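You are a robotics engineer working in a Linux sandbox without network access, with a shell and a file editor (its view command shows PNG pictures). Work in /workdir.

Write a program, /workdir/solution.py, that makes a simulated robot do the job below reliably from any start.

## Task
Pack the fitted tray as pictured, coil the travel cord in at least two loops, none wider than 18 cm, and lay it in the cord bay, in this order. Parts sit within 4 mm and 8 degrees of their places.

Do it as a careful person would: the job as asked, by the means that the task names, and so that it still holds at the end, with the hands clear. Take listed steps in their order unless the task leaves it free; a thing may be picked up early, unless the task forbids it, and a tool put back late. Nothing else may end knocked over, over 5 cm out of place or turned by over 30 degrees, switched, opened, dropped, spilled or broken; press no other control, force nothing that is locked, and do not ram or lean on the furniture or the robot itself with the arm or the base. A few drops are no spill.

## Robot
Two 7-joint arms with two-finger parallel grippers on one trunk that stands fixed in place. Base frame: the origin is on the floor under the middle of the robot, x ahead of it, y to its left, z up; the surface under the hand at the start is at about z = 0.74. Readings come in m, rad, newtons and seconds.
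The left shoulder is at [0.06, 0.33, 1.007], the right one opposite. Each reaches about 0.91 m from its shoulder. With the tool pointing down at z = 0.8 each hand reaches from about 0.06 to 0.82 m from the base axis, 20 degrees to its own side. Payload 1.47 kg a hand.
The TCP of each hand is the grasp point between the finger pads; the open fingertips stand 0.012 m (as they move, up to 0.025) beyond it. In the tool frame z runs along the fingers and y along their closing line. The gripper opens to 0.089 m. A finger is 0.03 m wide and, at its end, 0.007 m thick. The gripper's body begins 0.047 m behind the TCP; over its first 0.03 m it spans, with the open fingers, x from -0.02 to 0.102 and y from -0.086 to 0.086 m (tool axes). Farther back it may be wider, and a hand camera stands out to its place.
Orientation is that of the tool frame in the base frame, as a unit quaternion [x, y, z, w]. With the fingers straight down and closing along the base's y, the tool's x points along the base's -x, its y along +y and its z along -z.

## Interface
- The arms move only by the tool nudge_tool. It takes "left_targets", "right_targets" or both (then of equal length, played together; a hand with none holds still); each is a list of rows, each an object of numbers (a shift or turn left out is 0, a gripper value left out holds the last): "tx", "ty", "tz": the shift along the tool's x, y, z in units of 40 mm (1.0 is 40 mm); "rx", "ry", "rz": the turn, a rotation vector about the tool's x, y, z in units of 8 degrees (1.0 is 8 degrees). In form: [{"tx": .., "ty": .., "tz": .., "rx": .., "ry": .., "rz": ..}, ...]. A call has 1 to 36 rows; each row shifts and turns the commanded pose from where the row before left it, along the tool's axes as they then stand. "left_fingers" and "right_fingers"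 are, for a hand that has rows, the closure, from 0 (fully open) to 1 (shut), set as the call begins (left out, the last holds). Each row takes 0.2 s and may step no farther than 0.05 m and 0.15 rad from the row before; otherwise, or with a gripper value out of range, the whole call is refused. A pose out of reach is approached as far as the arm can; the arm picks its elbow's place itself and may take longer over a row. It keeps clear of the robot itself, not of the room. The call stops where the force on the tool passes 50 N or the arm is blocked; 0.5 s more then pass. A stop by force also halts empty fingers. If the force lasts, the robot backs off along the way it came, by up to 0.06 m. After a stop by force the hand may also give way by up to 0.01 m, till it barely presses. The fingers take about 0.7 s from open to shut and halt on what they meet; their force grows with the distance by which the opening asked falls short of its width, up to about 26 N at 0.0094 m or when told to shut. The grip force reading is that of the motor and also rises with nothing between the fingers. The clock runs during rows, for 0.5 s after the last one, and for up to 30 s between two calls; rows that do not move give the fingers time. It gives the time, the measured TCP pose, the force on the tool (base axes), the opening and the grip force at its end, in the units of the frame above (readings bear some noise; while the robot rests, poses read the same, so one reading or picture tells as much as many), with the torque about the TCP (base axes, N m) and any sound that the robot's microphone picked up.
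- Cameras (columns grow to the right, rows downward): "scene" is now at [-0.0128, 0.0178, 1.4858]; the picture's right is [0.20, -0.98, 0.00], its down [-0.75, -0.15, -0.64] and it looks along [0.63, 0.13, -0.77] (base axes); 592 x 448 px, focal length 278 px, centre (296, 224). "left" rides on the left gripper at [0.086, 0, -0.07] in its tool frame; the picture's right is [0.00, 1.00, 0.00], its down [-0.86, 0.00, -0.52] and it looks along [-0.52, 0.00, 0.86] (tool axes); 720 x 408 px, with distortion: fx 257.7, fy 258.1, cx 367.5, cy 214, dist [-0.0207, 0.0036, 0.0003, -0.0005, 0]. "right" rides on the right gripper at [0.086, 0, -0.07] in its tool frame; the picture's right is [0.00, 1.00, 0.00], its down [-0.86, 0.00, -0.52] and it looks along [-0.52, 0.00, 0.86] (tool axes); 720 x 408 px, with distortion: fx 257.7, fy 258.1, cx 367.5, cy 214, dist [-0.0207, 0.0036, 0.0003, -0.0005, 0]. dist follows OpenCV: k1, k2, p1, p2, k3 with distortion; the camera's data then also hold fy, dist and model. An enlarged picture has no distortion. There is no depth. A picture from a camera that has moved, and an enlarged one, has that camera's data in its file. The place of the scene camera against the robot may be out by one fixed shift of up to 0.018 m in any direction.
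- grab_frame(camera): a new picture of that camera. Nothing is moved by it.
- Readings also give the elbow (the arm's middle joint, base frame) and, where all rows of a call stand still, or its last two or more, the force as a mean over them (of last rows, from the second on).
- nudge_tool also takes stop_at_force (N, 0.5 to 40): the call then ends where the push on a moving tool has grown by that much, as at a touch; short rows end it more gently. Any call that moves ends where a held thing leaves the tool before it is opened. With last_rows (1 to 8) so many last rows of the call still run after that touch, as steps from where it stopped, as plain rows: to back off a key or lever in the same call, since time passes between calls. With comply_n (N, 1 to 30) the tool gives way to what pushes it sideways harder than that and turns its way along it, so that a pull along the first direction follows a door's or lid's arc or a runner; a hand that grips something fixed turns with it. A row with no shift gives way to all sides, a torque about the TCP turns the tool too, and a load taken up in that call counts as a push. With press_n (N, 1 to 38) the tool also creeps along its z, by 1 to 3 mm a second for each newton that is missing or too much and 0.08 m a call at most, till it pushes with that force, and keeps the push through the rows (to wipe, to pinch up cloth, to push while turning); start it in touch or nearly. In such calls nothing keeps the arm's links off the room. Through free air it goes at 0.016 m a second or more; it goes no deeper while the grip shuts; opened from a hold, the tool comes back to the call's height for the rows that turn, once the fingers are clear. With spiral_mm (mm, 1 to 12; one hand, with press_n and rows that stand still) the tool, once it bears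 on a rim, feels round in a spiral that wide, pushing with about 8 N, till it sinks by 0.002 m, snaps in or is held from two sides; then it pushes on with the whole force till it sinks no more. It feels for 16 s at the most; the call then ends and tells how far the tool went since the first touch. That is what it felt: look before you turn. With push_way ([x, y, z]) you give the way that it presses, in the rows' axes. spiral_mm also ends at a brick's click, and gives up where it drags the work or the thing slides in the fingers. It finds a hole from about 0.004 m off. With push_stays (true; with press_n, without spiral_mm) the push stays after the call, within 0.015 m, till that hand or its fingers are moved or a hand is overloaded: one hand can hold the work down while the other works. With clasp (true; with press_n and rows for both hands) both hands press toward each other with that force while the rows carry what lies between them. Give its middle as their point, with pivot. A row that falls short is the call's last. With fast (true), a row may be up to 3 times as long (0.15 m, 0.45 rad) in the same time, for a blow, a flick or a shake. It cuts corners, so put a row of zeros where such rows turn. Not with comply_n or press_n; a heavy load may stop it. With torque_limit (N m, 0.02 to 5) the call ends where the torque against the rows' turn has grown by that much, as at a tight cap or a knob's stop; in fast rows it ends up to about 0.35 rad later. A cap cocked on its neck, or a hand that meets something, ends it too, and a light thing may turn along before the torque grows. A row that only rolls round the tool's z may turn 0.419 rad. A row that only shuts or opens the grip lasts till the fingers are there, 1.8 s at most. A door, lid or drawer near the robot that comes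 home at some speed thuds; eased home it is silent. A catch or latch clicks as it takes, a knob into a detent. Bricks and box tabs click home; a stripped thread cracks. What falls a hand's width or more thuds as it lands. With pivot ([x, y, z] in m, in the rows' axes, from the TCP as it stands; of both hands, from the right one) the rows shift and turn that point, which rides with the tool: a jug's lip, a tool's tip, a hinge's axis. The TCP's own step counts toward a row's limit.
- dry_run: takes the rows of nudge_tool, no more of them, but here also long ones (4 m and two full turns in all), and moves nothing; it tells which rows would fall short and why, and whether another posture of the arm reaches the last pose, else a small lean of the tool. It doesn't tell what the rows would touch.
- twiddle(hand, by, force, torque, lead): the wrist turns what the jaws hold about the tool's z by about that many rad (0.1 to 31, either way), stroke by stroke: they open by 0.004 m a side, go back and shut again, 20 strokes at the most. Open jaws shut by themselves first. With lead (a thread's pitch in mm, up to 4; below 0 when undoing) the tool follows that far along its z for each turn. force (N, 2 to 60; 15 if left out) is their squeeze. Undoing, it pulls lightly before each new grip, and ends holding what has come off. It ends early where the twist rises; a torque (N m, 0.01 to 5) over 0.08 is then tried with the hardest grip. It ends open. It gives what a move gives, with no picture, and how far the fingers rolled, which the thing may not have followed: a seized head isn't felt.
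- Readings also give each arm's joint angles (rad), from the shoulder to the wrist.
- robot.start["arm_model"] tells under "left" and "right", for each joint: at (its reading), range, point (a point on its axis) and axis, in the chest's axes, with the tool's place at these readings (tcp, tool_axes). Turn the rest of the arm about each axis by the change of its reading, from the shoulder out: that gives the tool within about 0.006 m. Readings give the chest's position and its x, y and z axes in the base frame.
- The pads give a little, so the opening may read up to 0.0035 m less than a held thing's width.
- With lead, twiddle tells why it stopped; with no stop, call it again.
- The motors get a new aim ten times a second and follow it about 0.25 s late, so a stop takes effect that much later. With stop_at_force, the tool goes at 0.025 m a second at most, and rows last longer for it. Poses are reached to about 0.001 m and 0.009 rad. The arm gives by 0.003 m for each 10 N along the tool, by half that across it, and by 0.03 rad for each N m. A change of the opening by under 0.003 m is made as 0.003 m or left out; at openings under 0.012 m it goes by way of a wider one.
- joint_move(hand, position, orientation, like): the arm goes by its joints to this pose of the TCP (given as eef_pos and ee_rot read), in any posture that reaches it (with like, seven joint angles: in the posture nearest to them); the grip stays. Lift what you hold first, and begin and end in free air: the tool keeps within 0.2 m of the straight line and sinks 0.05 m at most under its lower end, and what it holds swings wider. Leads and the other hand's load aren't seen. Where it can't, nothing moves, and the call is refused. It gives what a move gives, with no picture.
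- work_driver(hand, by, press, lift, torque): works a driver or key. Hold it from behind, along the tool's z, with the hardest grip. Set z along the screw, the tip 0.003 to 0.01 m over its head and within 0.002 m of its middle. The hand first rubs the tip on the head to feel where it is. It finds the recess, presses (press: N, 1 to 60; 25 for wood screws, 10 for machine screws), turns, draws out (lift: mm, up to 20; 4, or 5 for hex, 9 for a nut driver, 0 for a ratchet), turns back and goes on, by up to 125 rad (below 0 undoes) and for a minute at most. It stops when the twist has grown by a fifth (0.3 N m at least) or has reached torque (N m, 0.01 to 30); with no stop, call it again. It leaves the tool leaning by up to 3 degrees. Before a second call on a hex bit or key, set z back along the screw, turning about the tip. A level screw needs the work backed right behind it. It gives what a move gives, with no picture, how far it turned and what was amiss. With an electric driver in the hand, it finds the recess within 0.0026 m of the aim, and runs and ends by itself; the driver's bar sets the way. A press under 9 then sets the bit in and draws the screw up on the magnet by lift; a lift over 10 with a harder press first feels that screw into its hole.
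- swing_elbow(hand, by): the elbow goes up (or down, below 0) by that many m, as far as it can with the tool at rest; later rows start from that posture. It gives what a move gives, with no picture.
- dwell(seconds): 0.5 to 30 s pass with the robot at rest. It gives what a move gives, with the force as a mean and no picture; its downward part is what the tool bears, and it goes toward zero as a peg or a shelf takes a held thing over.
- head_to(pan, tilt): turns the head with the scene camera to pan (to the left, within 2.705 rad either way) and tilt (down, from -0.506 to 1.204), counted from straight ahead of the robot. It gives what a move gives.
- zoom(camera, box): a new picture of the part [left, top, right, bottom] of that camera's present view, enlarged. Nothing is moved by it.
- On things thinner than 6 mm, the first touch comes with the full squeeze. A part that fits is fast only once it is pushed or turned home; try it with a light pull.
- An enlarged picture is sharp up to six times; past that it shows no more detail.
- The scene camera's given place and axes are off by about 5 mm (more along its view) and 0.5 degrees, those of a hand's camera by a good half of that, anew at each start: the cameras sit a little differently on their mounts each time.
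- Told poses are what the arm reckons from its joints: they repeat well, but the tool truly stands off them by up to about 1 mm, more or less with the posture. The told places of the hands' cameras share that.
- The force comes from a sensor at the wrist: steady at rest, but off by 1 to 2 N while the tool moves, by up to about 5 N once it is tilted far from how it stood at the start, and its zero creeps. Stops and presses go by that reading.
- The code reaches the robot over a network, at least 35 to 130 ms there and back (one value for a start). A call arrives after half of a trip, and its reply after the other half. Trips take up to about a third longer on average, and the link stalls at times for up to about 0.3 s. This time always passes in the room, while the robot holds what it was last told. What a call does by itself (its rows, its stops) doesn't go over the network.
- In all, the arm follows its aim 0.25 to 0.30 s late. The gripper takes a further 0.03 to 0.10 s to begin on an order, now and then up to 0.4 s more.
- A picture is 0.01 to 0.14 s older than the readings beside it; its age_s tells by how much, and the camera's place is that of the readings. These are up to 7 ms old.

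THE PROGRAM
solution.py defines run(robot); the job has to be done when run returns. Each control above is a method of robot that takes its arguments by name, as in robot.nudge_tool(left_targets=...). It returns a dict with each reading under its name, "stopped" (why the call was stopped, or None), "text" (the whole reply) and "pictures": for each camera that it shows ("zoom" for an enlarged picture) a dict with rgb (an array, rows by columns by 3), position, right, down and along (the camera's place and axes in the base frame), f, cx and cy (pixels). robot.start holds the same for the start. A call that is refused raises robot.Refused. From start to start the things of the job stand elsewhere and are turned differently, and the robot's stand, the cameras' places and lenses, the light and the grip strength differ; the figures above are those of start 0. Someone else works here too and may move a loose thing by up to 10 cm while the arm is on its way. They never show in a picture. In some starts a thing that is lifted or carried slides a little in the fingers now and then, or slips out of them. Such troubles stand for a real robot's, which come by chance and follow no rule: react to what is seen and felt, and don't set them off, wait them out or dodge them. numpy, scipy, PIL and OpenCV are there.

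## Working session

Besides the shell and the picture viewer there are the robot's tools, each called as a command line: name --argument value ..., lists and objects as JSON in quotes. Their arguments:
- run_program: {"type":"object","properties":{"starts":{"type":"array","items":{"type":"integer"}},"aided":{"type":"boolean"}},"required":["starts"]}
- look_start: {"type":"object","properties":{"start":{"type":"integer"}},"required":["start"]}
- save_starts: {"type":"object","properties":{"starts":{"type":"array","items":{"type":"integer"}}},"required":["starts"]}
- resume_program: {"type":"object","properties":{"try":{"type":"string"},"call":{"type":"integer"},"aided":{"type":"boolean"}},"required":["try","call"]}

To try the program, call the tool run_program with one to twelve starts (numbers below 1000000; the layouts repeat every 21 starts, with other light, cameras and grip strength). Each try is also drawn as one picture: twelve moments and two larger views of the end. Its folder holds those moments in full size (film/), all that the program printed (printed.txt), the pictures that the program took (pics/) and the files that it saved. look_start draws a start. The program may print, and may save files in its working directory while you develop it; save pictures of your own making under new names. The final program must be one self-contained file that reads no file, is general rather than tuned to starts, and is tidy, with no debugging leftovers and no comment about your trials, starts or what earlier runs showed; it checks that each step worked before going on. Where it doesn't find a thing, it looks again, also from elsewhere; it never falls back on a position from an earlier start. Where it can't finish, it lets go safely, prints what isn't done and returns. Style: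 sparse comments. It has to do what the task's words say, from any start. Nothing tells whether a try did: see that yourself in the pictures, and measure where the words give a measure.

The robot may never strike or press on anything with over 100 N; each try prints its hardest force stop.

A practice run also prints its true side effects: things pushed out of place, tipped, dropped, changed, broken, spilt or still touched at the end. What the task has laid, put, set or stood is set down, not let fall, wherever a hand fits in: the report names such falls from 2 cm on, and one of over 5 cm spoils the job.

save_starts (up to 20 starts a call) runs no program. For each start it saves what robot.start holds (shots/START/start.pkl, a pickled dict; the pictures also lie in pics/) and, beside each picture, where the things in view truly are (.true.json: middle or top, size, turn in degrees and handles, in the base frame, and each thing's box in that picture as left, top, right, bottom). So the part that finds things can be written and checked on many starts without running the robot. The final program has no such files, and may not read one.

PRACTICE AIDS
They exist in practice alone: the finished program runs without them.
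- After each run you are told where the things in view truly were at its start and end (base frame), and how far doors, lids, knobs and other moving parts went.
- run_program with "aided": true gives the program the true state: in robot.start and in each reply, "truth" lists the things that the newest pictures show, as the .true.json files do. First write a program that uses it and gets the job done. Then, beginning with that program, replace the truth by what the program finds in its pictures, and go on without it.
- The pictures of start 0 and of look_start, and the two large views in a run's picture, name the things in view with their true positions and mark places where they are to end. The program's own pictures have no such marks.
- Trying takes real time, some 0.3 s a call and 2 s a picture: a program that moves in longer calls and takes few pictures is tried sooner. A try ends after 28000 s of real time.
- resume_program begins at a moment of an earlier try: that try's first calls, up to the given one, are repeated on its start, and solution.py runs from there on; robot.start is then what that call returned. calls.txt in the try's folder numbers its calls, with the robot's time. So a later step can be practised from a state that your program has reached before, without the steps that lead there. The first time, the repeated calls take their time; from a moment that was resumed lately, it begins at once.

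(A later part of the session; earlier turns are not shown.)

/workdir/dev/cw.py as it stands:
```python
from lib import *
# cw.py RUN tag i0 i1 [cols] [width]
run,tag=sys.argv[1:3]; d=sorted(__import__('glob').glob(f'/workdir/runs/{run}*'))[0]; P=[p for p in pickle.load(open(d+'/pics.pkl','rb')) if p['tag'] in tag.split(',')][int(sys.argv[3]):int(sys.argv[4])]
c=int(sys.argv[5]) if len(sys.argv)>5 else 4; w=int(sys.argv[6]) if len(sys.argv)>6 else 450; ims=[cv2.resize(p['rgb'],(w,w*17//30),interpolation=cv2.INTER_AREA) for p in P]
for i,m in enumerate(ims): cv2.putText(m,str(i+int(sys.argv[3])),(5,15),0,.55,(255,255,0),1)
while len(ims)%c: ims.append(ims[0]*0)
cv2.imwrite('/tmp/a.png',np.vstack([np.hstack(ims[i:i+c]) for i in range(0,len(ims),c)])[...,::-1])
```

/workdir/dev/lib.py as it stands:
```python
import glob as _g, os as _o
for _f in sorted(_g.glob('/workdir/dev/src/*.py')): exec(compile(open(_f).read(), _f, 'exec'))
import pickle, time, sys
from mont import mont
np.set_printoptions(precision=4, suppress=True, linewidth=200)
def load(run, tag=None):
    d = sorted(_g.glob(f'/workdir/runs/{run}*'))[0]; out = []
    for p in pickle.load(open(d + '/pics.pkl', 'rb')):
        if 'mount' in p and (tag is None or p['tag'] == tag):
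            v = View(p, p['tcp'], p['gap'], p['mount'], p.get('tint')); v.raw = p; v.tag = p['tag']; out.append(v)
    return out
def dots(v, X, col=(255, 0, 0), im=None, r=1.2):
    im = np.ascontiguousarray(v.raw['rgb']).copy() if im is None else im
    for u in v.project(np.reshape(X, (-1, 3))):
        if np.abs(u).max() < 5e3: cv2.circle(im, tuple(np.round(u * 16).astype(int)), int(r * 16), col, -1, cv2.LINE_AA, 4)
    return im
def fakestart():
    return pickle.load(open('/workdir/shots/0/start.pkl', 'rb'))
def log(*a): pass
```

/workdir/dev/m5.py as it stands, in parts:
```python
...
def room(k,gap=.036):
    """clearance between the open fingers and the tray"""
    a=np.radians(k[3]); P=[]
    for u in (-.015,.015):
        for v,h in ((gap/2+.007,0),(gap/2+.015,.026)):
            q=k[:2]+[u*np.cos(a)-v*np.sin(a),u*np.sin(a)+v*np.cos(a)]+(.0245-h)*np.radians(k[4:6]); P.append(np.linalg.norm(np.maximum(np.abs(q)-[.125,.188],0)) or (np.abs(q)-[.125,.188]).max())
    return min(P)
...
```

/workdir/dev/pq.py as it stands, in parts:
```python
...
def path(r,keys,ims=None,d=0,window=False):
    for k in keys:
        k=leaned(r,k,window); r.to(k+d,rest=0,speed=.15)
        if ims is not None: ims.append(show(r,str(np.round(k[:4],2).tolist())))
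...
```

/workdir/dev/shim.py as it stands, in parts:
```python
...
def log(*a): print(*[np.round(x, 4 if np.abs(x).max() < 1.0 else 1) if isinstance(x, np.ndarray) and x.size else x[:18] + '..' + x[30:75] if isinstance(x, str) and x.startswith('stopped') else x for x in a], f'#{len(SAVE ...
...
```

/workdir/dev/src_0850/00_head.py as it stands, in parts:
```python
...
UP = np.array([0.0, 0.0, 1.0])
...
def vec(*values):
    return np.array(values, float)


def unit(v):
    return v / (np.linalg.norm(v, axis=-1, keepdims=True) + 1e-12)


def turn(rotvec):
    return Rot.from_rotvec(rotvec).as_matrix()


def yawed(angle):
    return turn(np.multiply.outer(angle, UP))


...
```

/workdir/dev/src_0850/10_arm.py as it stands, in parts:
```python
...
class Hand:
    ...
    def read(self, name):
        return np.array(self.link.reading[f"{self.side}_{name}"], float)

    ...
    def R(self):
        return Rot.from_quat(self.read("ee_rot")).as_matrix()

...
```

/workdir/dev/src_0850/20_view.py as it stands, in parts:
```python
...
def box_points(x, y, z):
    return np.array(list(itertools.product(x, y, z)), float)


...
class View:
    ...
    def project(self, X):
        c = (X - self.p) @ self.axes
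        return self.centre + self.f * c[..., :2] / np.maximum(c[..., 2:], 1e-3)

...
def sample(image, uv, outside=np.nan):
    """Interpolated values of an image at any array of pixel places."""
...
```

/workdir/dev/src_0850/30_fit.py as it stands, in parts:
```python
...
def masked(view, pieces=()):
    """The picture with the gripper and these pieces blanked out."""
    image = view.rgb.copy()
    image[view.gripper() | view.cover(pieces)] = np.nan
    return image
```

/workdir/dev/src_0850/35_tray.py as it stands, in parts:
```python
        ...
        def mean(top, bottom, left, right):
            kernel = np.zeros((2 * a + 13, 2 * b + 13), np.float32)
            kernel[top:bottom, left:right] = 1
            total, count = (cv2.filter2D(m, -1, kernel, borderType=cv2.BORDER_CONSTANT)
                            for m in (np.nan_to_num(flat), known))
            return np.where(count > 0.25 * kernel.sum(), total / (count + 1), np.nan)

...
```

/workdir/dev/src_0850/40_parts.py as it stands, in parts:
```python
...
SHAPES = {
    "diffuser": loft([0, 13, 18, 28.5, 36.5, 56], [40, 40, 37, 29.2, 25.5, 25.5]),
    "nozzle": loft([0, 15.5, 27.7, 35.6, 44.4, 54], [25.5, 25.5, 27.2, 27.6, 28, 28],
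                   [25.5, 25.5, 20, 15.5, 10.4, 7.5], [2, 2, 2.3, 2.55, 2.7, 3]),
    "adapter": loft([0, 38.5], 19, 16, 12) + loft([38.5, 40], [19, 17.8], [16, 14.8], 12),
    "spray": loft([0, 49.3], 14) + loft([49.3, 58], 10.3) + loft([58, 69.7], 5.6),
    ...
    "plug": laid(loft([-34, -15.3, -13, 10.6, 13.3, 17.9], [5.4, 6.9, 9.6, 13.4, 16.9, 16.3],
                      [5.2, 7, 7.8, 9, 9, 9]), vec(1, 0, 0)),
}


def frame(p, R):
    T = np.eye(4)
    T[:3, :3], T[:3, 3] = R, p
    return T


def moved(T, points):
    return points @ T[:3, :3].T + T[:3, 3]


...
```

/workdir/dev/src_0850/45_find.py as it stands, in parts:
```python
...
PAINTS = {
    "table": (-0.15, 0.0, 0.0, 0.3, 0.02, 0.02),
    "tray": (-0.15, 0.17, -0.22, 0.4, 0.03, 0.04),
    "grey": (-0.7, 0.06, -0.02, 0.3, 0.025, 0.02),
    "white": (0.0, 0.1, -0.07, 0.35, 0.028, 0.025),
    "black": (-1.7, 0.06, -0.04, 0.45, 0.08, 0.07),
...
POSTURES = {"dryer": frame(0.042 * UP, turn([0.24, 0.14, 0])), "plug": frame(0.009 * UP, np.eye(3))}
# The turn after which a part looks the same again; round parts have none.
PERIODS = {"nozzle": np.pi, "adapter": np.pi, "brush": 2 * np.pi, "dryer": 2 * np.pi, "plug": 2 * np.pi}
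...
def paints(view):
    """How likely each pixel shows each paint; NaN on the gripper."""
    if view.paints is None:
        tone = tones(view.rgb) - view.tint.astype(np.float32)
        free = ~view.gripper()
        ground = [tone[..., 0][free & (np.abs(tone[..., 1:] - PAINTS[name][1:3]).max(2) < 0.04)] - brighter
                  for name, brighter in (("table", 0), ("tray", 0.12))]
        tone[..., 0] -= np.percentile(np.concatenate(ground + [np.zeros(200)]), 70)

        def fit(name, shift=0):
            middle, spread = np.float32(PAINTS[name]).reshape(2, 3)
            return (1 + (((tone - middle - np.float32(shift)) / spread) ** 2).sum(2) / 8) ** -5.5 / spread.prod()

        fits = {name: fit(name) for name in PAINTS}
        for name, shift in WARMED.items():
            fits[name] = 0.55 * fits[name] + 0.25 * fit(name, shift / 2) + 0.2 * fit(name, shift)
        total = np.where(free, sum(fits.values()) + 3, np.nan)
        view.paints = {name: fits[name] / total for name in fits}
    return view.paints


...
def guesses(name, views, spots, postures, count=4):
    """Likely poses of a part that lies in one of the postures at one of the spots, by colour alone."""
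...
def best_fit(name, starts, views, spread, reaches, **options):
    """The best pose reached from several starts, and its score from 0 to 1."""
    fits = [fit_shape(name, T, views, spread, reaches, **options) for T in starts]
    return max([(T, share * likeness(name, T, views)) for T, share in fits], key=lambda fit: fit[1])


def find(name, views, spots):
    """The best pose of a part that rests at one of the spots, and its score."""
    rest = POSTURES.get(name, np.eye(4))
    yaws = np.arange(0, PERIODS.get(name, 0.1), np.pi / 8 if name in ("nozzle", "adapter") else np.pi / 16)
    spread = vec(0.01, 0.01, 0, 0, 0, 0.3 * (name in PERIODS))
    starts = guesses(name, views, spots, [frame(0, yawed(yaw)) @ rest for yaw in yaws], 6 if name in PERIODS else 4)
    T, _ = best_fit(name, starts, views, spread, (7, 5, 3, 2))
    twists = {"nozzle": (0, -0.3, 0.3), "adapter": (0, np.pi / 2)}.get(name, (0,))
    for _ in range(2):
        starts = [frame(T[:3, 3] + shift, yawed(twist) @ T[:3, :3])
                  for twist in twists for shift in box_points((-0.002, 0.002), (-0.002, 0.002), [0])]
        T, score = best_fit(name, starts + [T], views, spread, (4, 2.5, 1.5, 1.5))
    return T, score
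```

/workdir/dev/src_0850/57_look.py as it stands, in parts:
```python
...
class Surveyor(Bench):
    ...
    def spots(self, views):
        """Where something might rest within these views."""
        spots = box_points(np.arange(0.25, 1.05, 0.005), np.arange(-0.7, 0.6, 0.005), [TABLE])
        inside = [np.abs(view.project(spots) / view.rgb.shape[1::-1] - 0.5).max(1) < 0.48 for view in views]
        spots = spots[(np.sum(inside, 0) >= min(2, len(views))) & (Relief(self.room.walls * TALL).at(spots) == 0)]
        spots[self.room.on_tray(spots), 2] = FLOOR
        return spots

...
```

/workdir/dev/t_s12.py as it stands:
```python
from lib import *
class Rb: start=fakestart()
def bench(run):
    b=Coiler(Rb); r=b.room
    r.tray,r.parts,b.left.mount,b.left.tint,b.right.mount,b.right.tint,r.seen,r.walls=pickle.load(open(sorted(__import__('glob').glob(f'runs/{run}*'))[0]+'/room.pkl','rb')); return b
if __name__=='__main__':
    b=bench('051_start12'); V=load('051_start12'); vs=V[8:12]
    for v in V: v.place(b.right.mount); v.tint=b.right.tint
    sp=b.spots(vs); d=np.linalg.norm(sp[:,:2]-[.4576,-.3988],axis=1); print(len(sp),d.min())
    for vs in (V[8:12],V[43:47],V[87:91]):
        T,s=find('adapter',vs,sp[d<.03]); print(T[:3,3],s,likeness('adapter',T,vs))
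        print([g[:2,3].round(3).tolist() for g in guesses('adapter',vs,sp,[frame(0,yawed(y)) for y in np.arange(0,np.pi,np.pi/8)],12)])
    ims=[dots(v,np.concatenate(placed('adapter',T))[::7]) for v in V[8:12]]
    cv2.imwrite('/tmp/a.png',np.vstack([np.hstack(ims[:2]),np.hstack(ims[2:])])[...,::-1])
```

View /tmp/a.png

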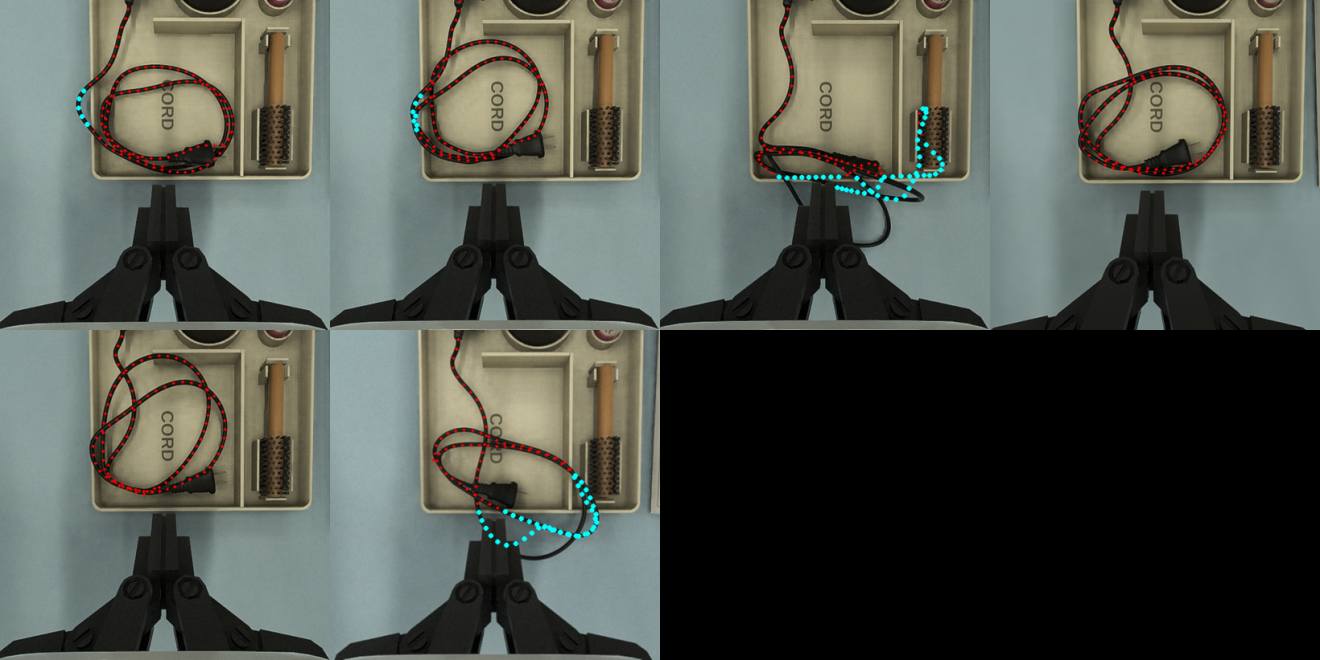

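```bash
cd /workdir; cat > dev/ed.py <<'E'
class Ed:
    def __init__(s,f): s.f='/workdir/dev/src/'+f; s.s=open(s.f).read()
    def rep(s,a,b):
        assert s.s.count(a)==1,(s.s.count(a),a); s.s=s.s.replace(a,b); return s
    def between(s,a,b,new):
        i=s.s.index(a); j=s.s.index(b,i) if b else len(s.s); s.s=s.s[:i]+new+s.s[j:]; return s
    def save(s): open(s.f,'w').write(s.s)
E
python3 - <<'E'
import sys; sys.path.insert(0,'dev')
from ed import Ed
e=Ed('45_find.py')
e.rep('''        tone[..., 0] -= np.percentile(np.concatenate(ground + [np.zeros(200)]), 70)
''','''        tone[..., 0] -= np.percentile(np.concatenate(ground + [np.zeros(200)]), 70)
        tone[(view.rgb.min(2) > 205) & (tone[..., 0] > 0.12), 1:] = PAINTS["white"][1:3]  # highlights lose their colour
''')
e.rep('''# The turn after which a part looks''','''FALLS = {"diffuser": [(108, 0, 0)], "nozzle": [(115, 0, 0)], "adapter": [(90, 0, 0), (-90, 0, 0), (0, 90, 0), (0, -90, 0)],
         "spray": [(90, 0, 0)], "cap": [(90, 0, 0)]}  # how a part lies when it has fallen over
# The turn after which a part looks''')
e.between("def find(name, views, spots):",None,'''def grounded(name, R, spot=(0, 0, 0)):
    """The pose of a part so turned that rests with its middle over the spot."""
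    points = np.concatenate(SHAPES[name]) @ R.T
    return frame(spot - vec(*points.mean(0)[:2], points[:, 2].min()), R)


def fallen(T):
    return T[2, 2] < 0.85


def find(name, views, spots, fall=None):
    """The best pose of a part that rests at one of the spots, upright or after this fall, and its score."""
    rest = POSTURES.get(name, np.eye(4)) if fall is None else grounded(name, turn(np.radians(fall)))
    period = PERIODS.get(name, 0.1) if fall is None else 2 * np.pi
    yaws = np.arange(0, period, np.pi / 16 if name in ("brush", "dryer", "plug", "spray") else np.pi / 8)
    spread = vec(0.01, 0.01, 0, 0, 0, 0.3 * (period > 1))
    starts = guesses(name, views, spots, [frame(0, yawed(yaw)) @ rest for yaw in yaws], 6 if period > 1 else 4)
    T, _ = best_fit(name, starts, views, spread, (7, 5, 3, 2))
    twists = {"nozzle": (0, -0.3, 0.3), "adapter": (0, np.pi / 2)}.get(name, (0,)) if fall is None else (0, np.pi, -0.4, 0.4)
    for _ in range(2):
        middle = moved(T, MIDDLES[name]) * [1, 1, 0]
        starts = [frame(middle + shift, yawed(twist)) @ frame(-middle, np.eye(3)) @ T
                  for twist in twists for shift in box_points((-0.002, 0.002), (-0.002, 0.002), [0])]
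        T, score = best_fit(name, starts + [T], views, spread, (4, 2.5, 1.5, 1.5))
    return T, score


''')
e.save()
e=Ed('40_parts.py')
e.rep('''vec(1, 0, 0)),
}
''','''vec(1, 0, 0)),
}
MIDDLES = {name: np.concatenate(pieces).mean(0) for name, pieces in SHAPES.items()}
''').save()
E
sed -n '/LOST/,$p' runs/048_start9/log.txt | head -12 | cut -c1-150; python3 dev/cw.py 048_start9 "" 59 68 3 450
```

```text
LOST cap stopped in row 7 (.. the held thing left the tool; the commanded  0.0 [ 0.6334 -0.2261  0.7717] #59
confirm cap [-2.9 -4.1  0. ] 0.0 0.0 0.03 #63
TRUEAT cap [0.636, -0.282, 0.754] 90 -37.0 #63
search cap [ 0.6351 -0.2799  0.74  ] 0.46 #63
confirm brush [-0.299   0.6493  0.    ] -0.0 0.82 0.78 #63
seated? cap [ -80.4 -368.4  -54.3] 0.0 #63
plan cap right 0.3 tilt 1 spin 0 [ 0.5865 -0.0363  0.745 ] #63
confirm cap [ 1.6 -4.4  0. ] 0.0 0.89 0.76 #64
gripped cap right 0.0357 0.028 [-0.1404  0.4371 -0.6323] 24.1 #64
confirm brush [ 0.1732 -0.4945  0.    ] 0.1 0.84 0.82 #68
confirm cap [5.  3.1 0. ] 0.0 0.87 0.54 #68
TRUEAT cap [0.643, -0.283, 0.754] 90 -39.0 #68
```

View /tmp/a.png

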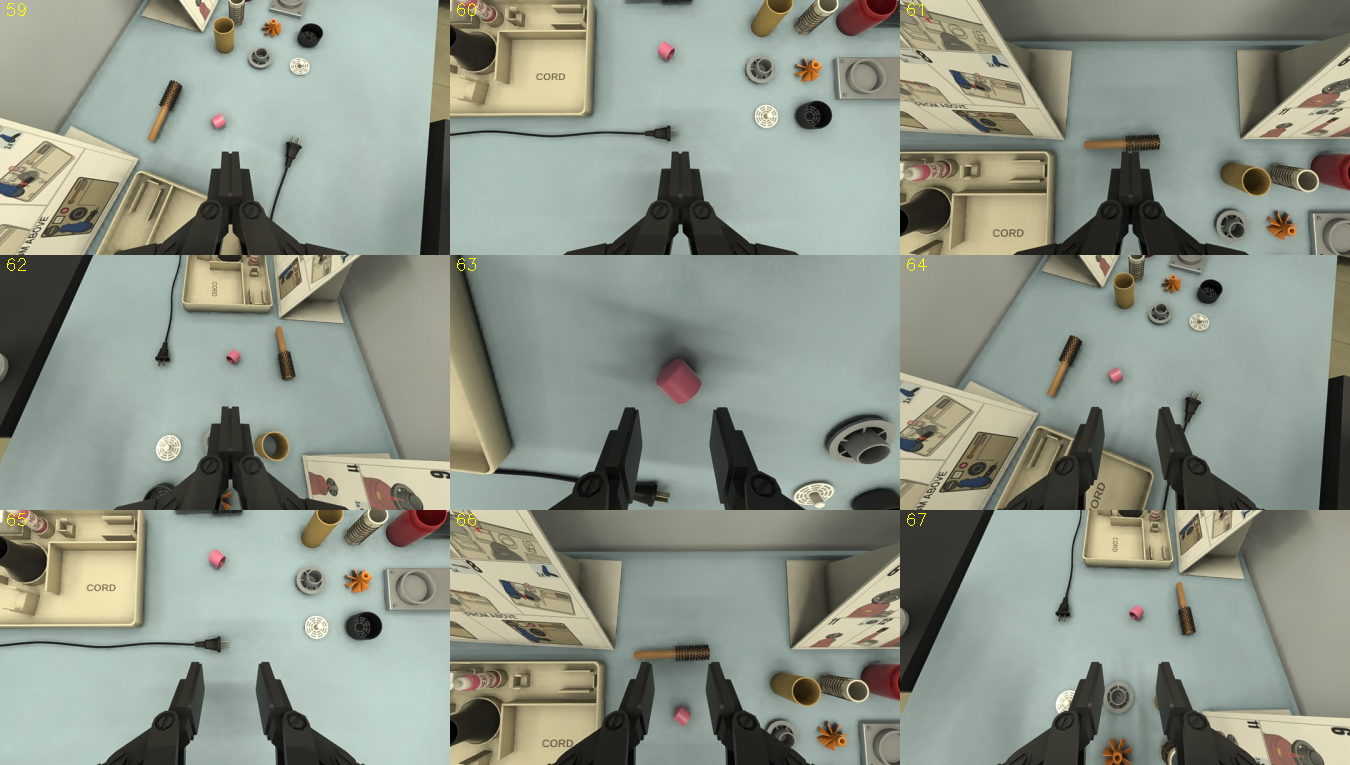

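```bash
cd /workdir; python3 - <<'E'
import sys; sys.path.insert(0,'dev')
from ed import Ed
e=Ed('45_find.py')
e.between('FALLS = {','# The turn after which','''FALLS = {"nozzle": [(115, 0, 0)], "adapter": [(90, 0, 0), (0, 90, 0)], "spray": [(90, 0, 0)], "cap": [(90, 0, 0)]}
''')
e.s+='''def loosened(name, T, views):
    """The best pose near T of a part that may lean on something, and its score."""
    for lean in (0.4, 0.3, 0.15):
        about = frame(moved(T, MIDDLES[name]), np.eye(3))
        starts = [frame(0.015 * lean * UP, np.eye(3)) @ about @ frame(0, turn(lean * axis)) @ np.linalg.solve(about, T)
                  for axis in yawed(np.arange(6) * np.pi / 3)[:, :, 0]]
        T, score = best_fit(name, starts + [T], views, vec(0.01, 0.01, 0.01, 0.3, 0.3, 0.3), (20 * lean, 3, 2, 1.5), about=about)
    return T, score


def blemish(T, height, views):
    """How uneven the part's end face at this height looks, or None if no view faces it."""
    face = moved(T, np.concatenate([r * yawed(np.arange(0, 6.28, 0.001 / r))[:, :, 0] for r in np.arange(1, 12) / 1000]) + height * UP)
    rates = []
    for view in views:
        facing = unit(view.p - face[0]) @ T[:3, 2] * (1 if height else -1)
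        grey = sample(masked(view), view.project(face)).mean(1)
        if facing > 0.35 and np.isfinite(grey).all():
            rates.append(1 - np.divide(*np.percentile(grey, [3, 90])))
    return np.mean(rates) if rates else None


'''
e.save()
E
cat > /tmp/t.py <<'E'
import sys,glob; sys.path.insert(0,'dev')
from t_s12 import *
b=bench('048_start9'); V=load('048_start9'); print(len(V))
for vs in (V[59:63],V[64:68],V[59:64]):
    sp=b.spots(vs); t=time.time()
    for fall in (None,(90,0,0)):
        T,s=find('cap',vs,sp,fall); T2,s2=loosened('cap',T,vs); print(fall,moved(T,.012*UP),T[:3,2].round(2),round(s,2),'|',moved(T2,.012*UP),T2[:3,2].round(2),round(s2,2),[blemish(T,h,vs) for h in (0,.024)],round(time.time()-t,1))
for run in ('051_start12','051_start13','051_start15','051_start16','051_start17','051_start18','051_start19','051_start21','051_start22'):
    b=bench(run); V=load(run); out={}
    L=[l for l in open(f'runs/{run}/log.txt') if l.startswith('seated?')]
    for name,h in (('adapter',.04),('cap',.024)):
        n=int([l for l in L if name in l][-1].split('#')[1]); out[name]=[round(float(blemish(b.room.parts[name],h,[v]) or -1),2) for v in V[n-2:n]]
    print(run,out)
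E
python3 /tmp/t.py
```

```text
96
None [ 0.6351 -0.2799  0.752 ] [0. 0. 1.] 0.46 | [ 0.6382 -0.2818  0.7519] [-0.37  0.19  0.91] 0.58 [None, np.float64(0.1907491482333886)] 2.0
(90, 0, 0) [ 0.6363 -0.2818  0.754 ] [0.62 0.79 0.  ] 0.85 | [ 0.6359 -0.282   0.7549] [ 0.63  0.78 -0.05] 0.87 [np.float64(0.6285403271028769), None] 4.0
None [ 0.6419 -0.2813  0.752 ] [0. 0. 1.] 0.48 | [ 0.6433 -0.2819  0.7523] [ 0.2  -0.22  0.95] 0.57 [None, np.float64(0.19953102605067988)] 2.3
(90, 0, 0) [ 0.6435 -0.283   0.754 ] [0.64 0.77 0.  ] 0.86 | [ 0.6434 -0.283   0.7543] [ 0.63  0.78 -0.02] 0.87 [np.float64(0.5257796503358544), None] 4.7
None [ 0.6346 -0.2813  0.752 ] [0. 0. 1.] 0.43 | [ 0.6359 -0.2815  0.7542] [ 0.28 -0.25  0.93] 0.63 [None, np.float64(0.2583320017347728)] 1.5
(90, 0, 0) [ 0.6364 -0.2817  0.754 ] [0.61 0.79 0.  ] 0.87 | [ 0.6364 -0.2817  0.754 ] [ 0.62  0.79 -0.  ] 0.88 [np.float64(0.6281277324185117), None] 4.5
051_start12 {'adapter': [0.65, 0.66], 'cap': [0.02, 0.02]}
051_start13 {'adapter': [0.78, 0.78], 'cap': [0.02, 0.02]}
051_start15 {'adapter': [0.75, 0.79], 'cap': [0.02, 0.02]}
051_start16 {'adapter': [0.67, 0.66], 'cap': [0.03, 0.02]}
051_start17 {'adapter': [0.74, 0.75], 'cap': [0.02, 0.01]}
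051_start18 {'adapter': [0.7, 0.72], 'cap': [0.02, 0.01]}
051_start19 {'adapter': [0.63, 0.66], 'cap': [0.02, 0.02]}
051_start21 {'adapter': [0.62, 0.62], 'cap': [0.02, 0.01]}
051_start22 {'adapter': [0.73, 0.74], 'cap': [0.03, 0.03]}
```

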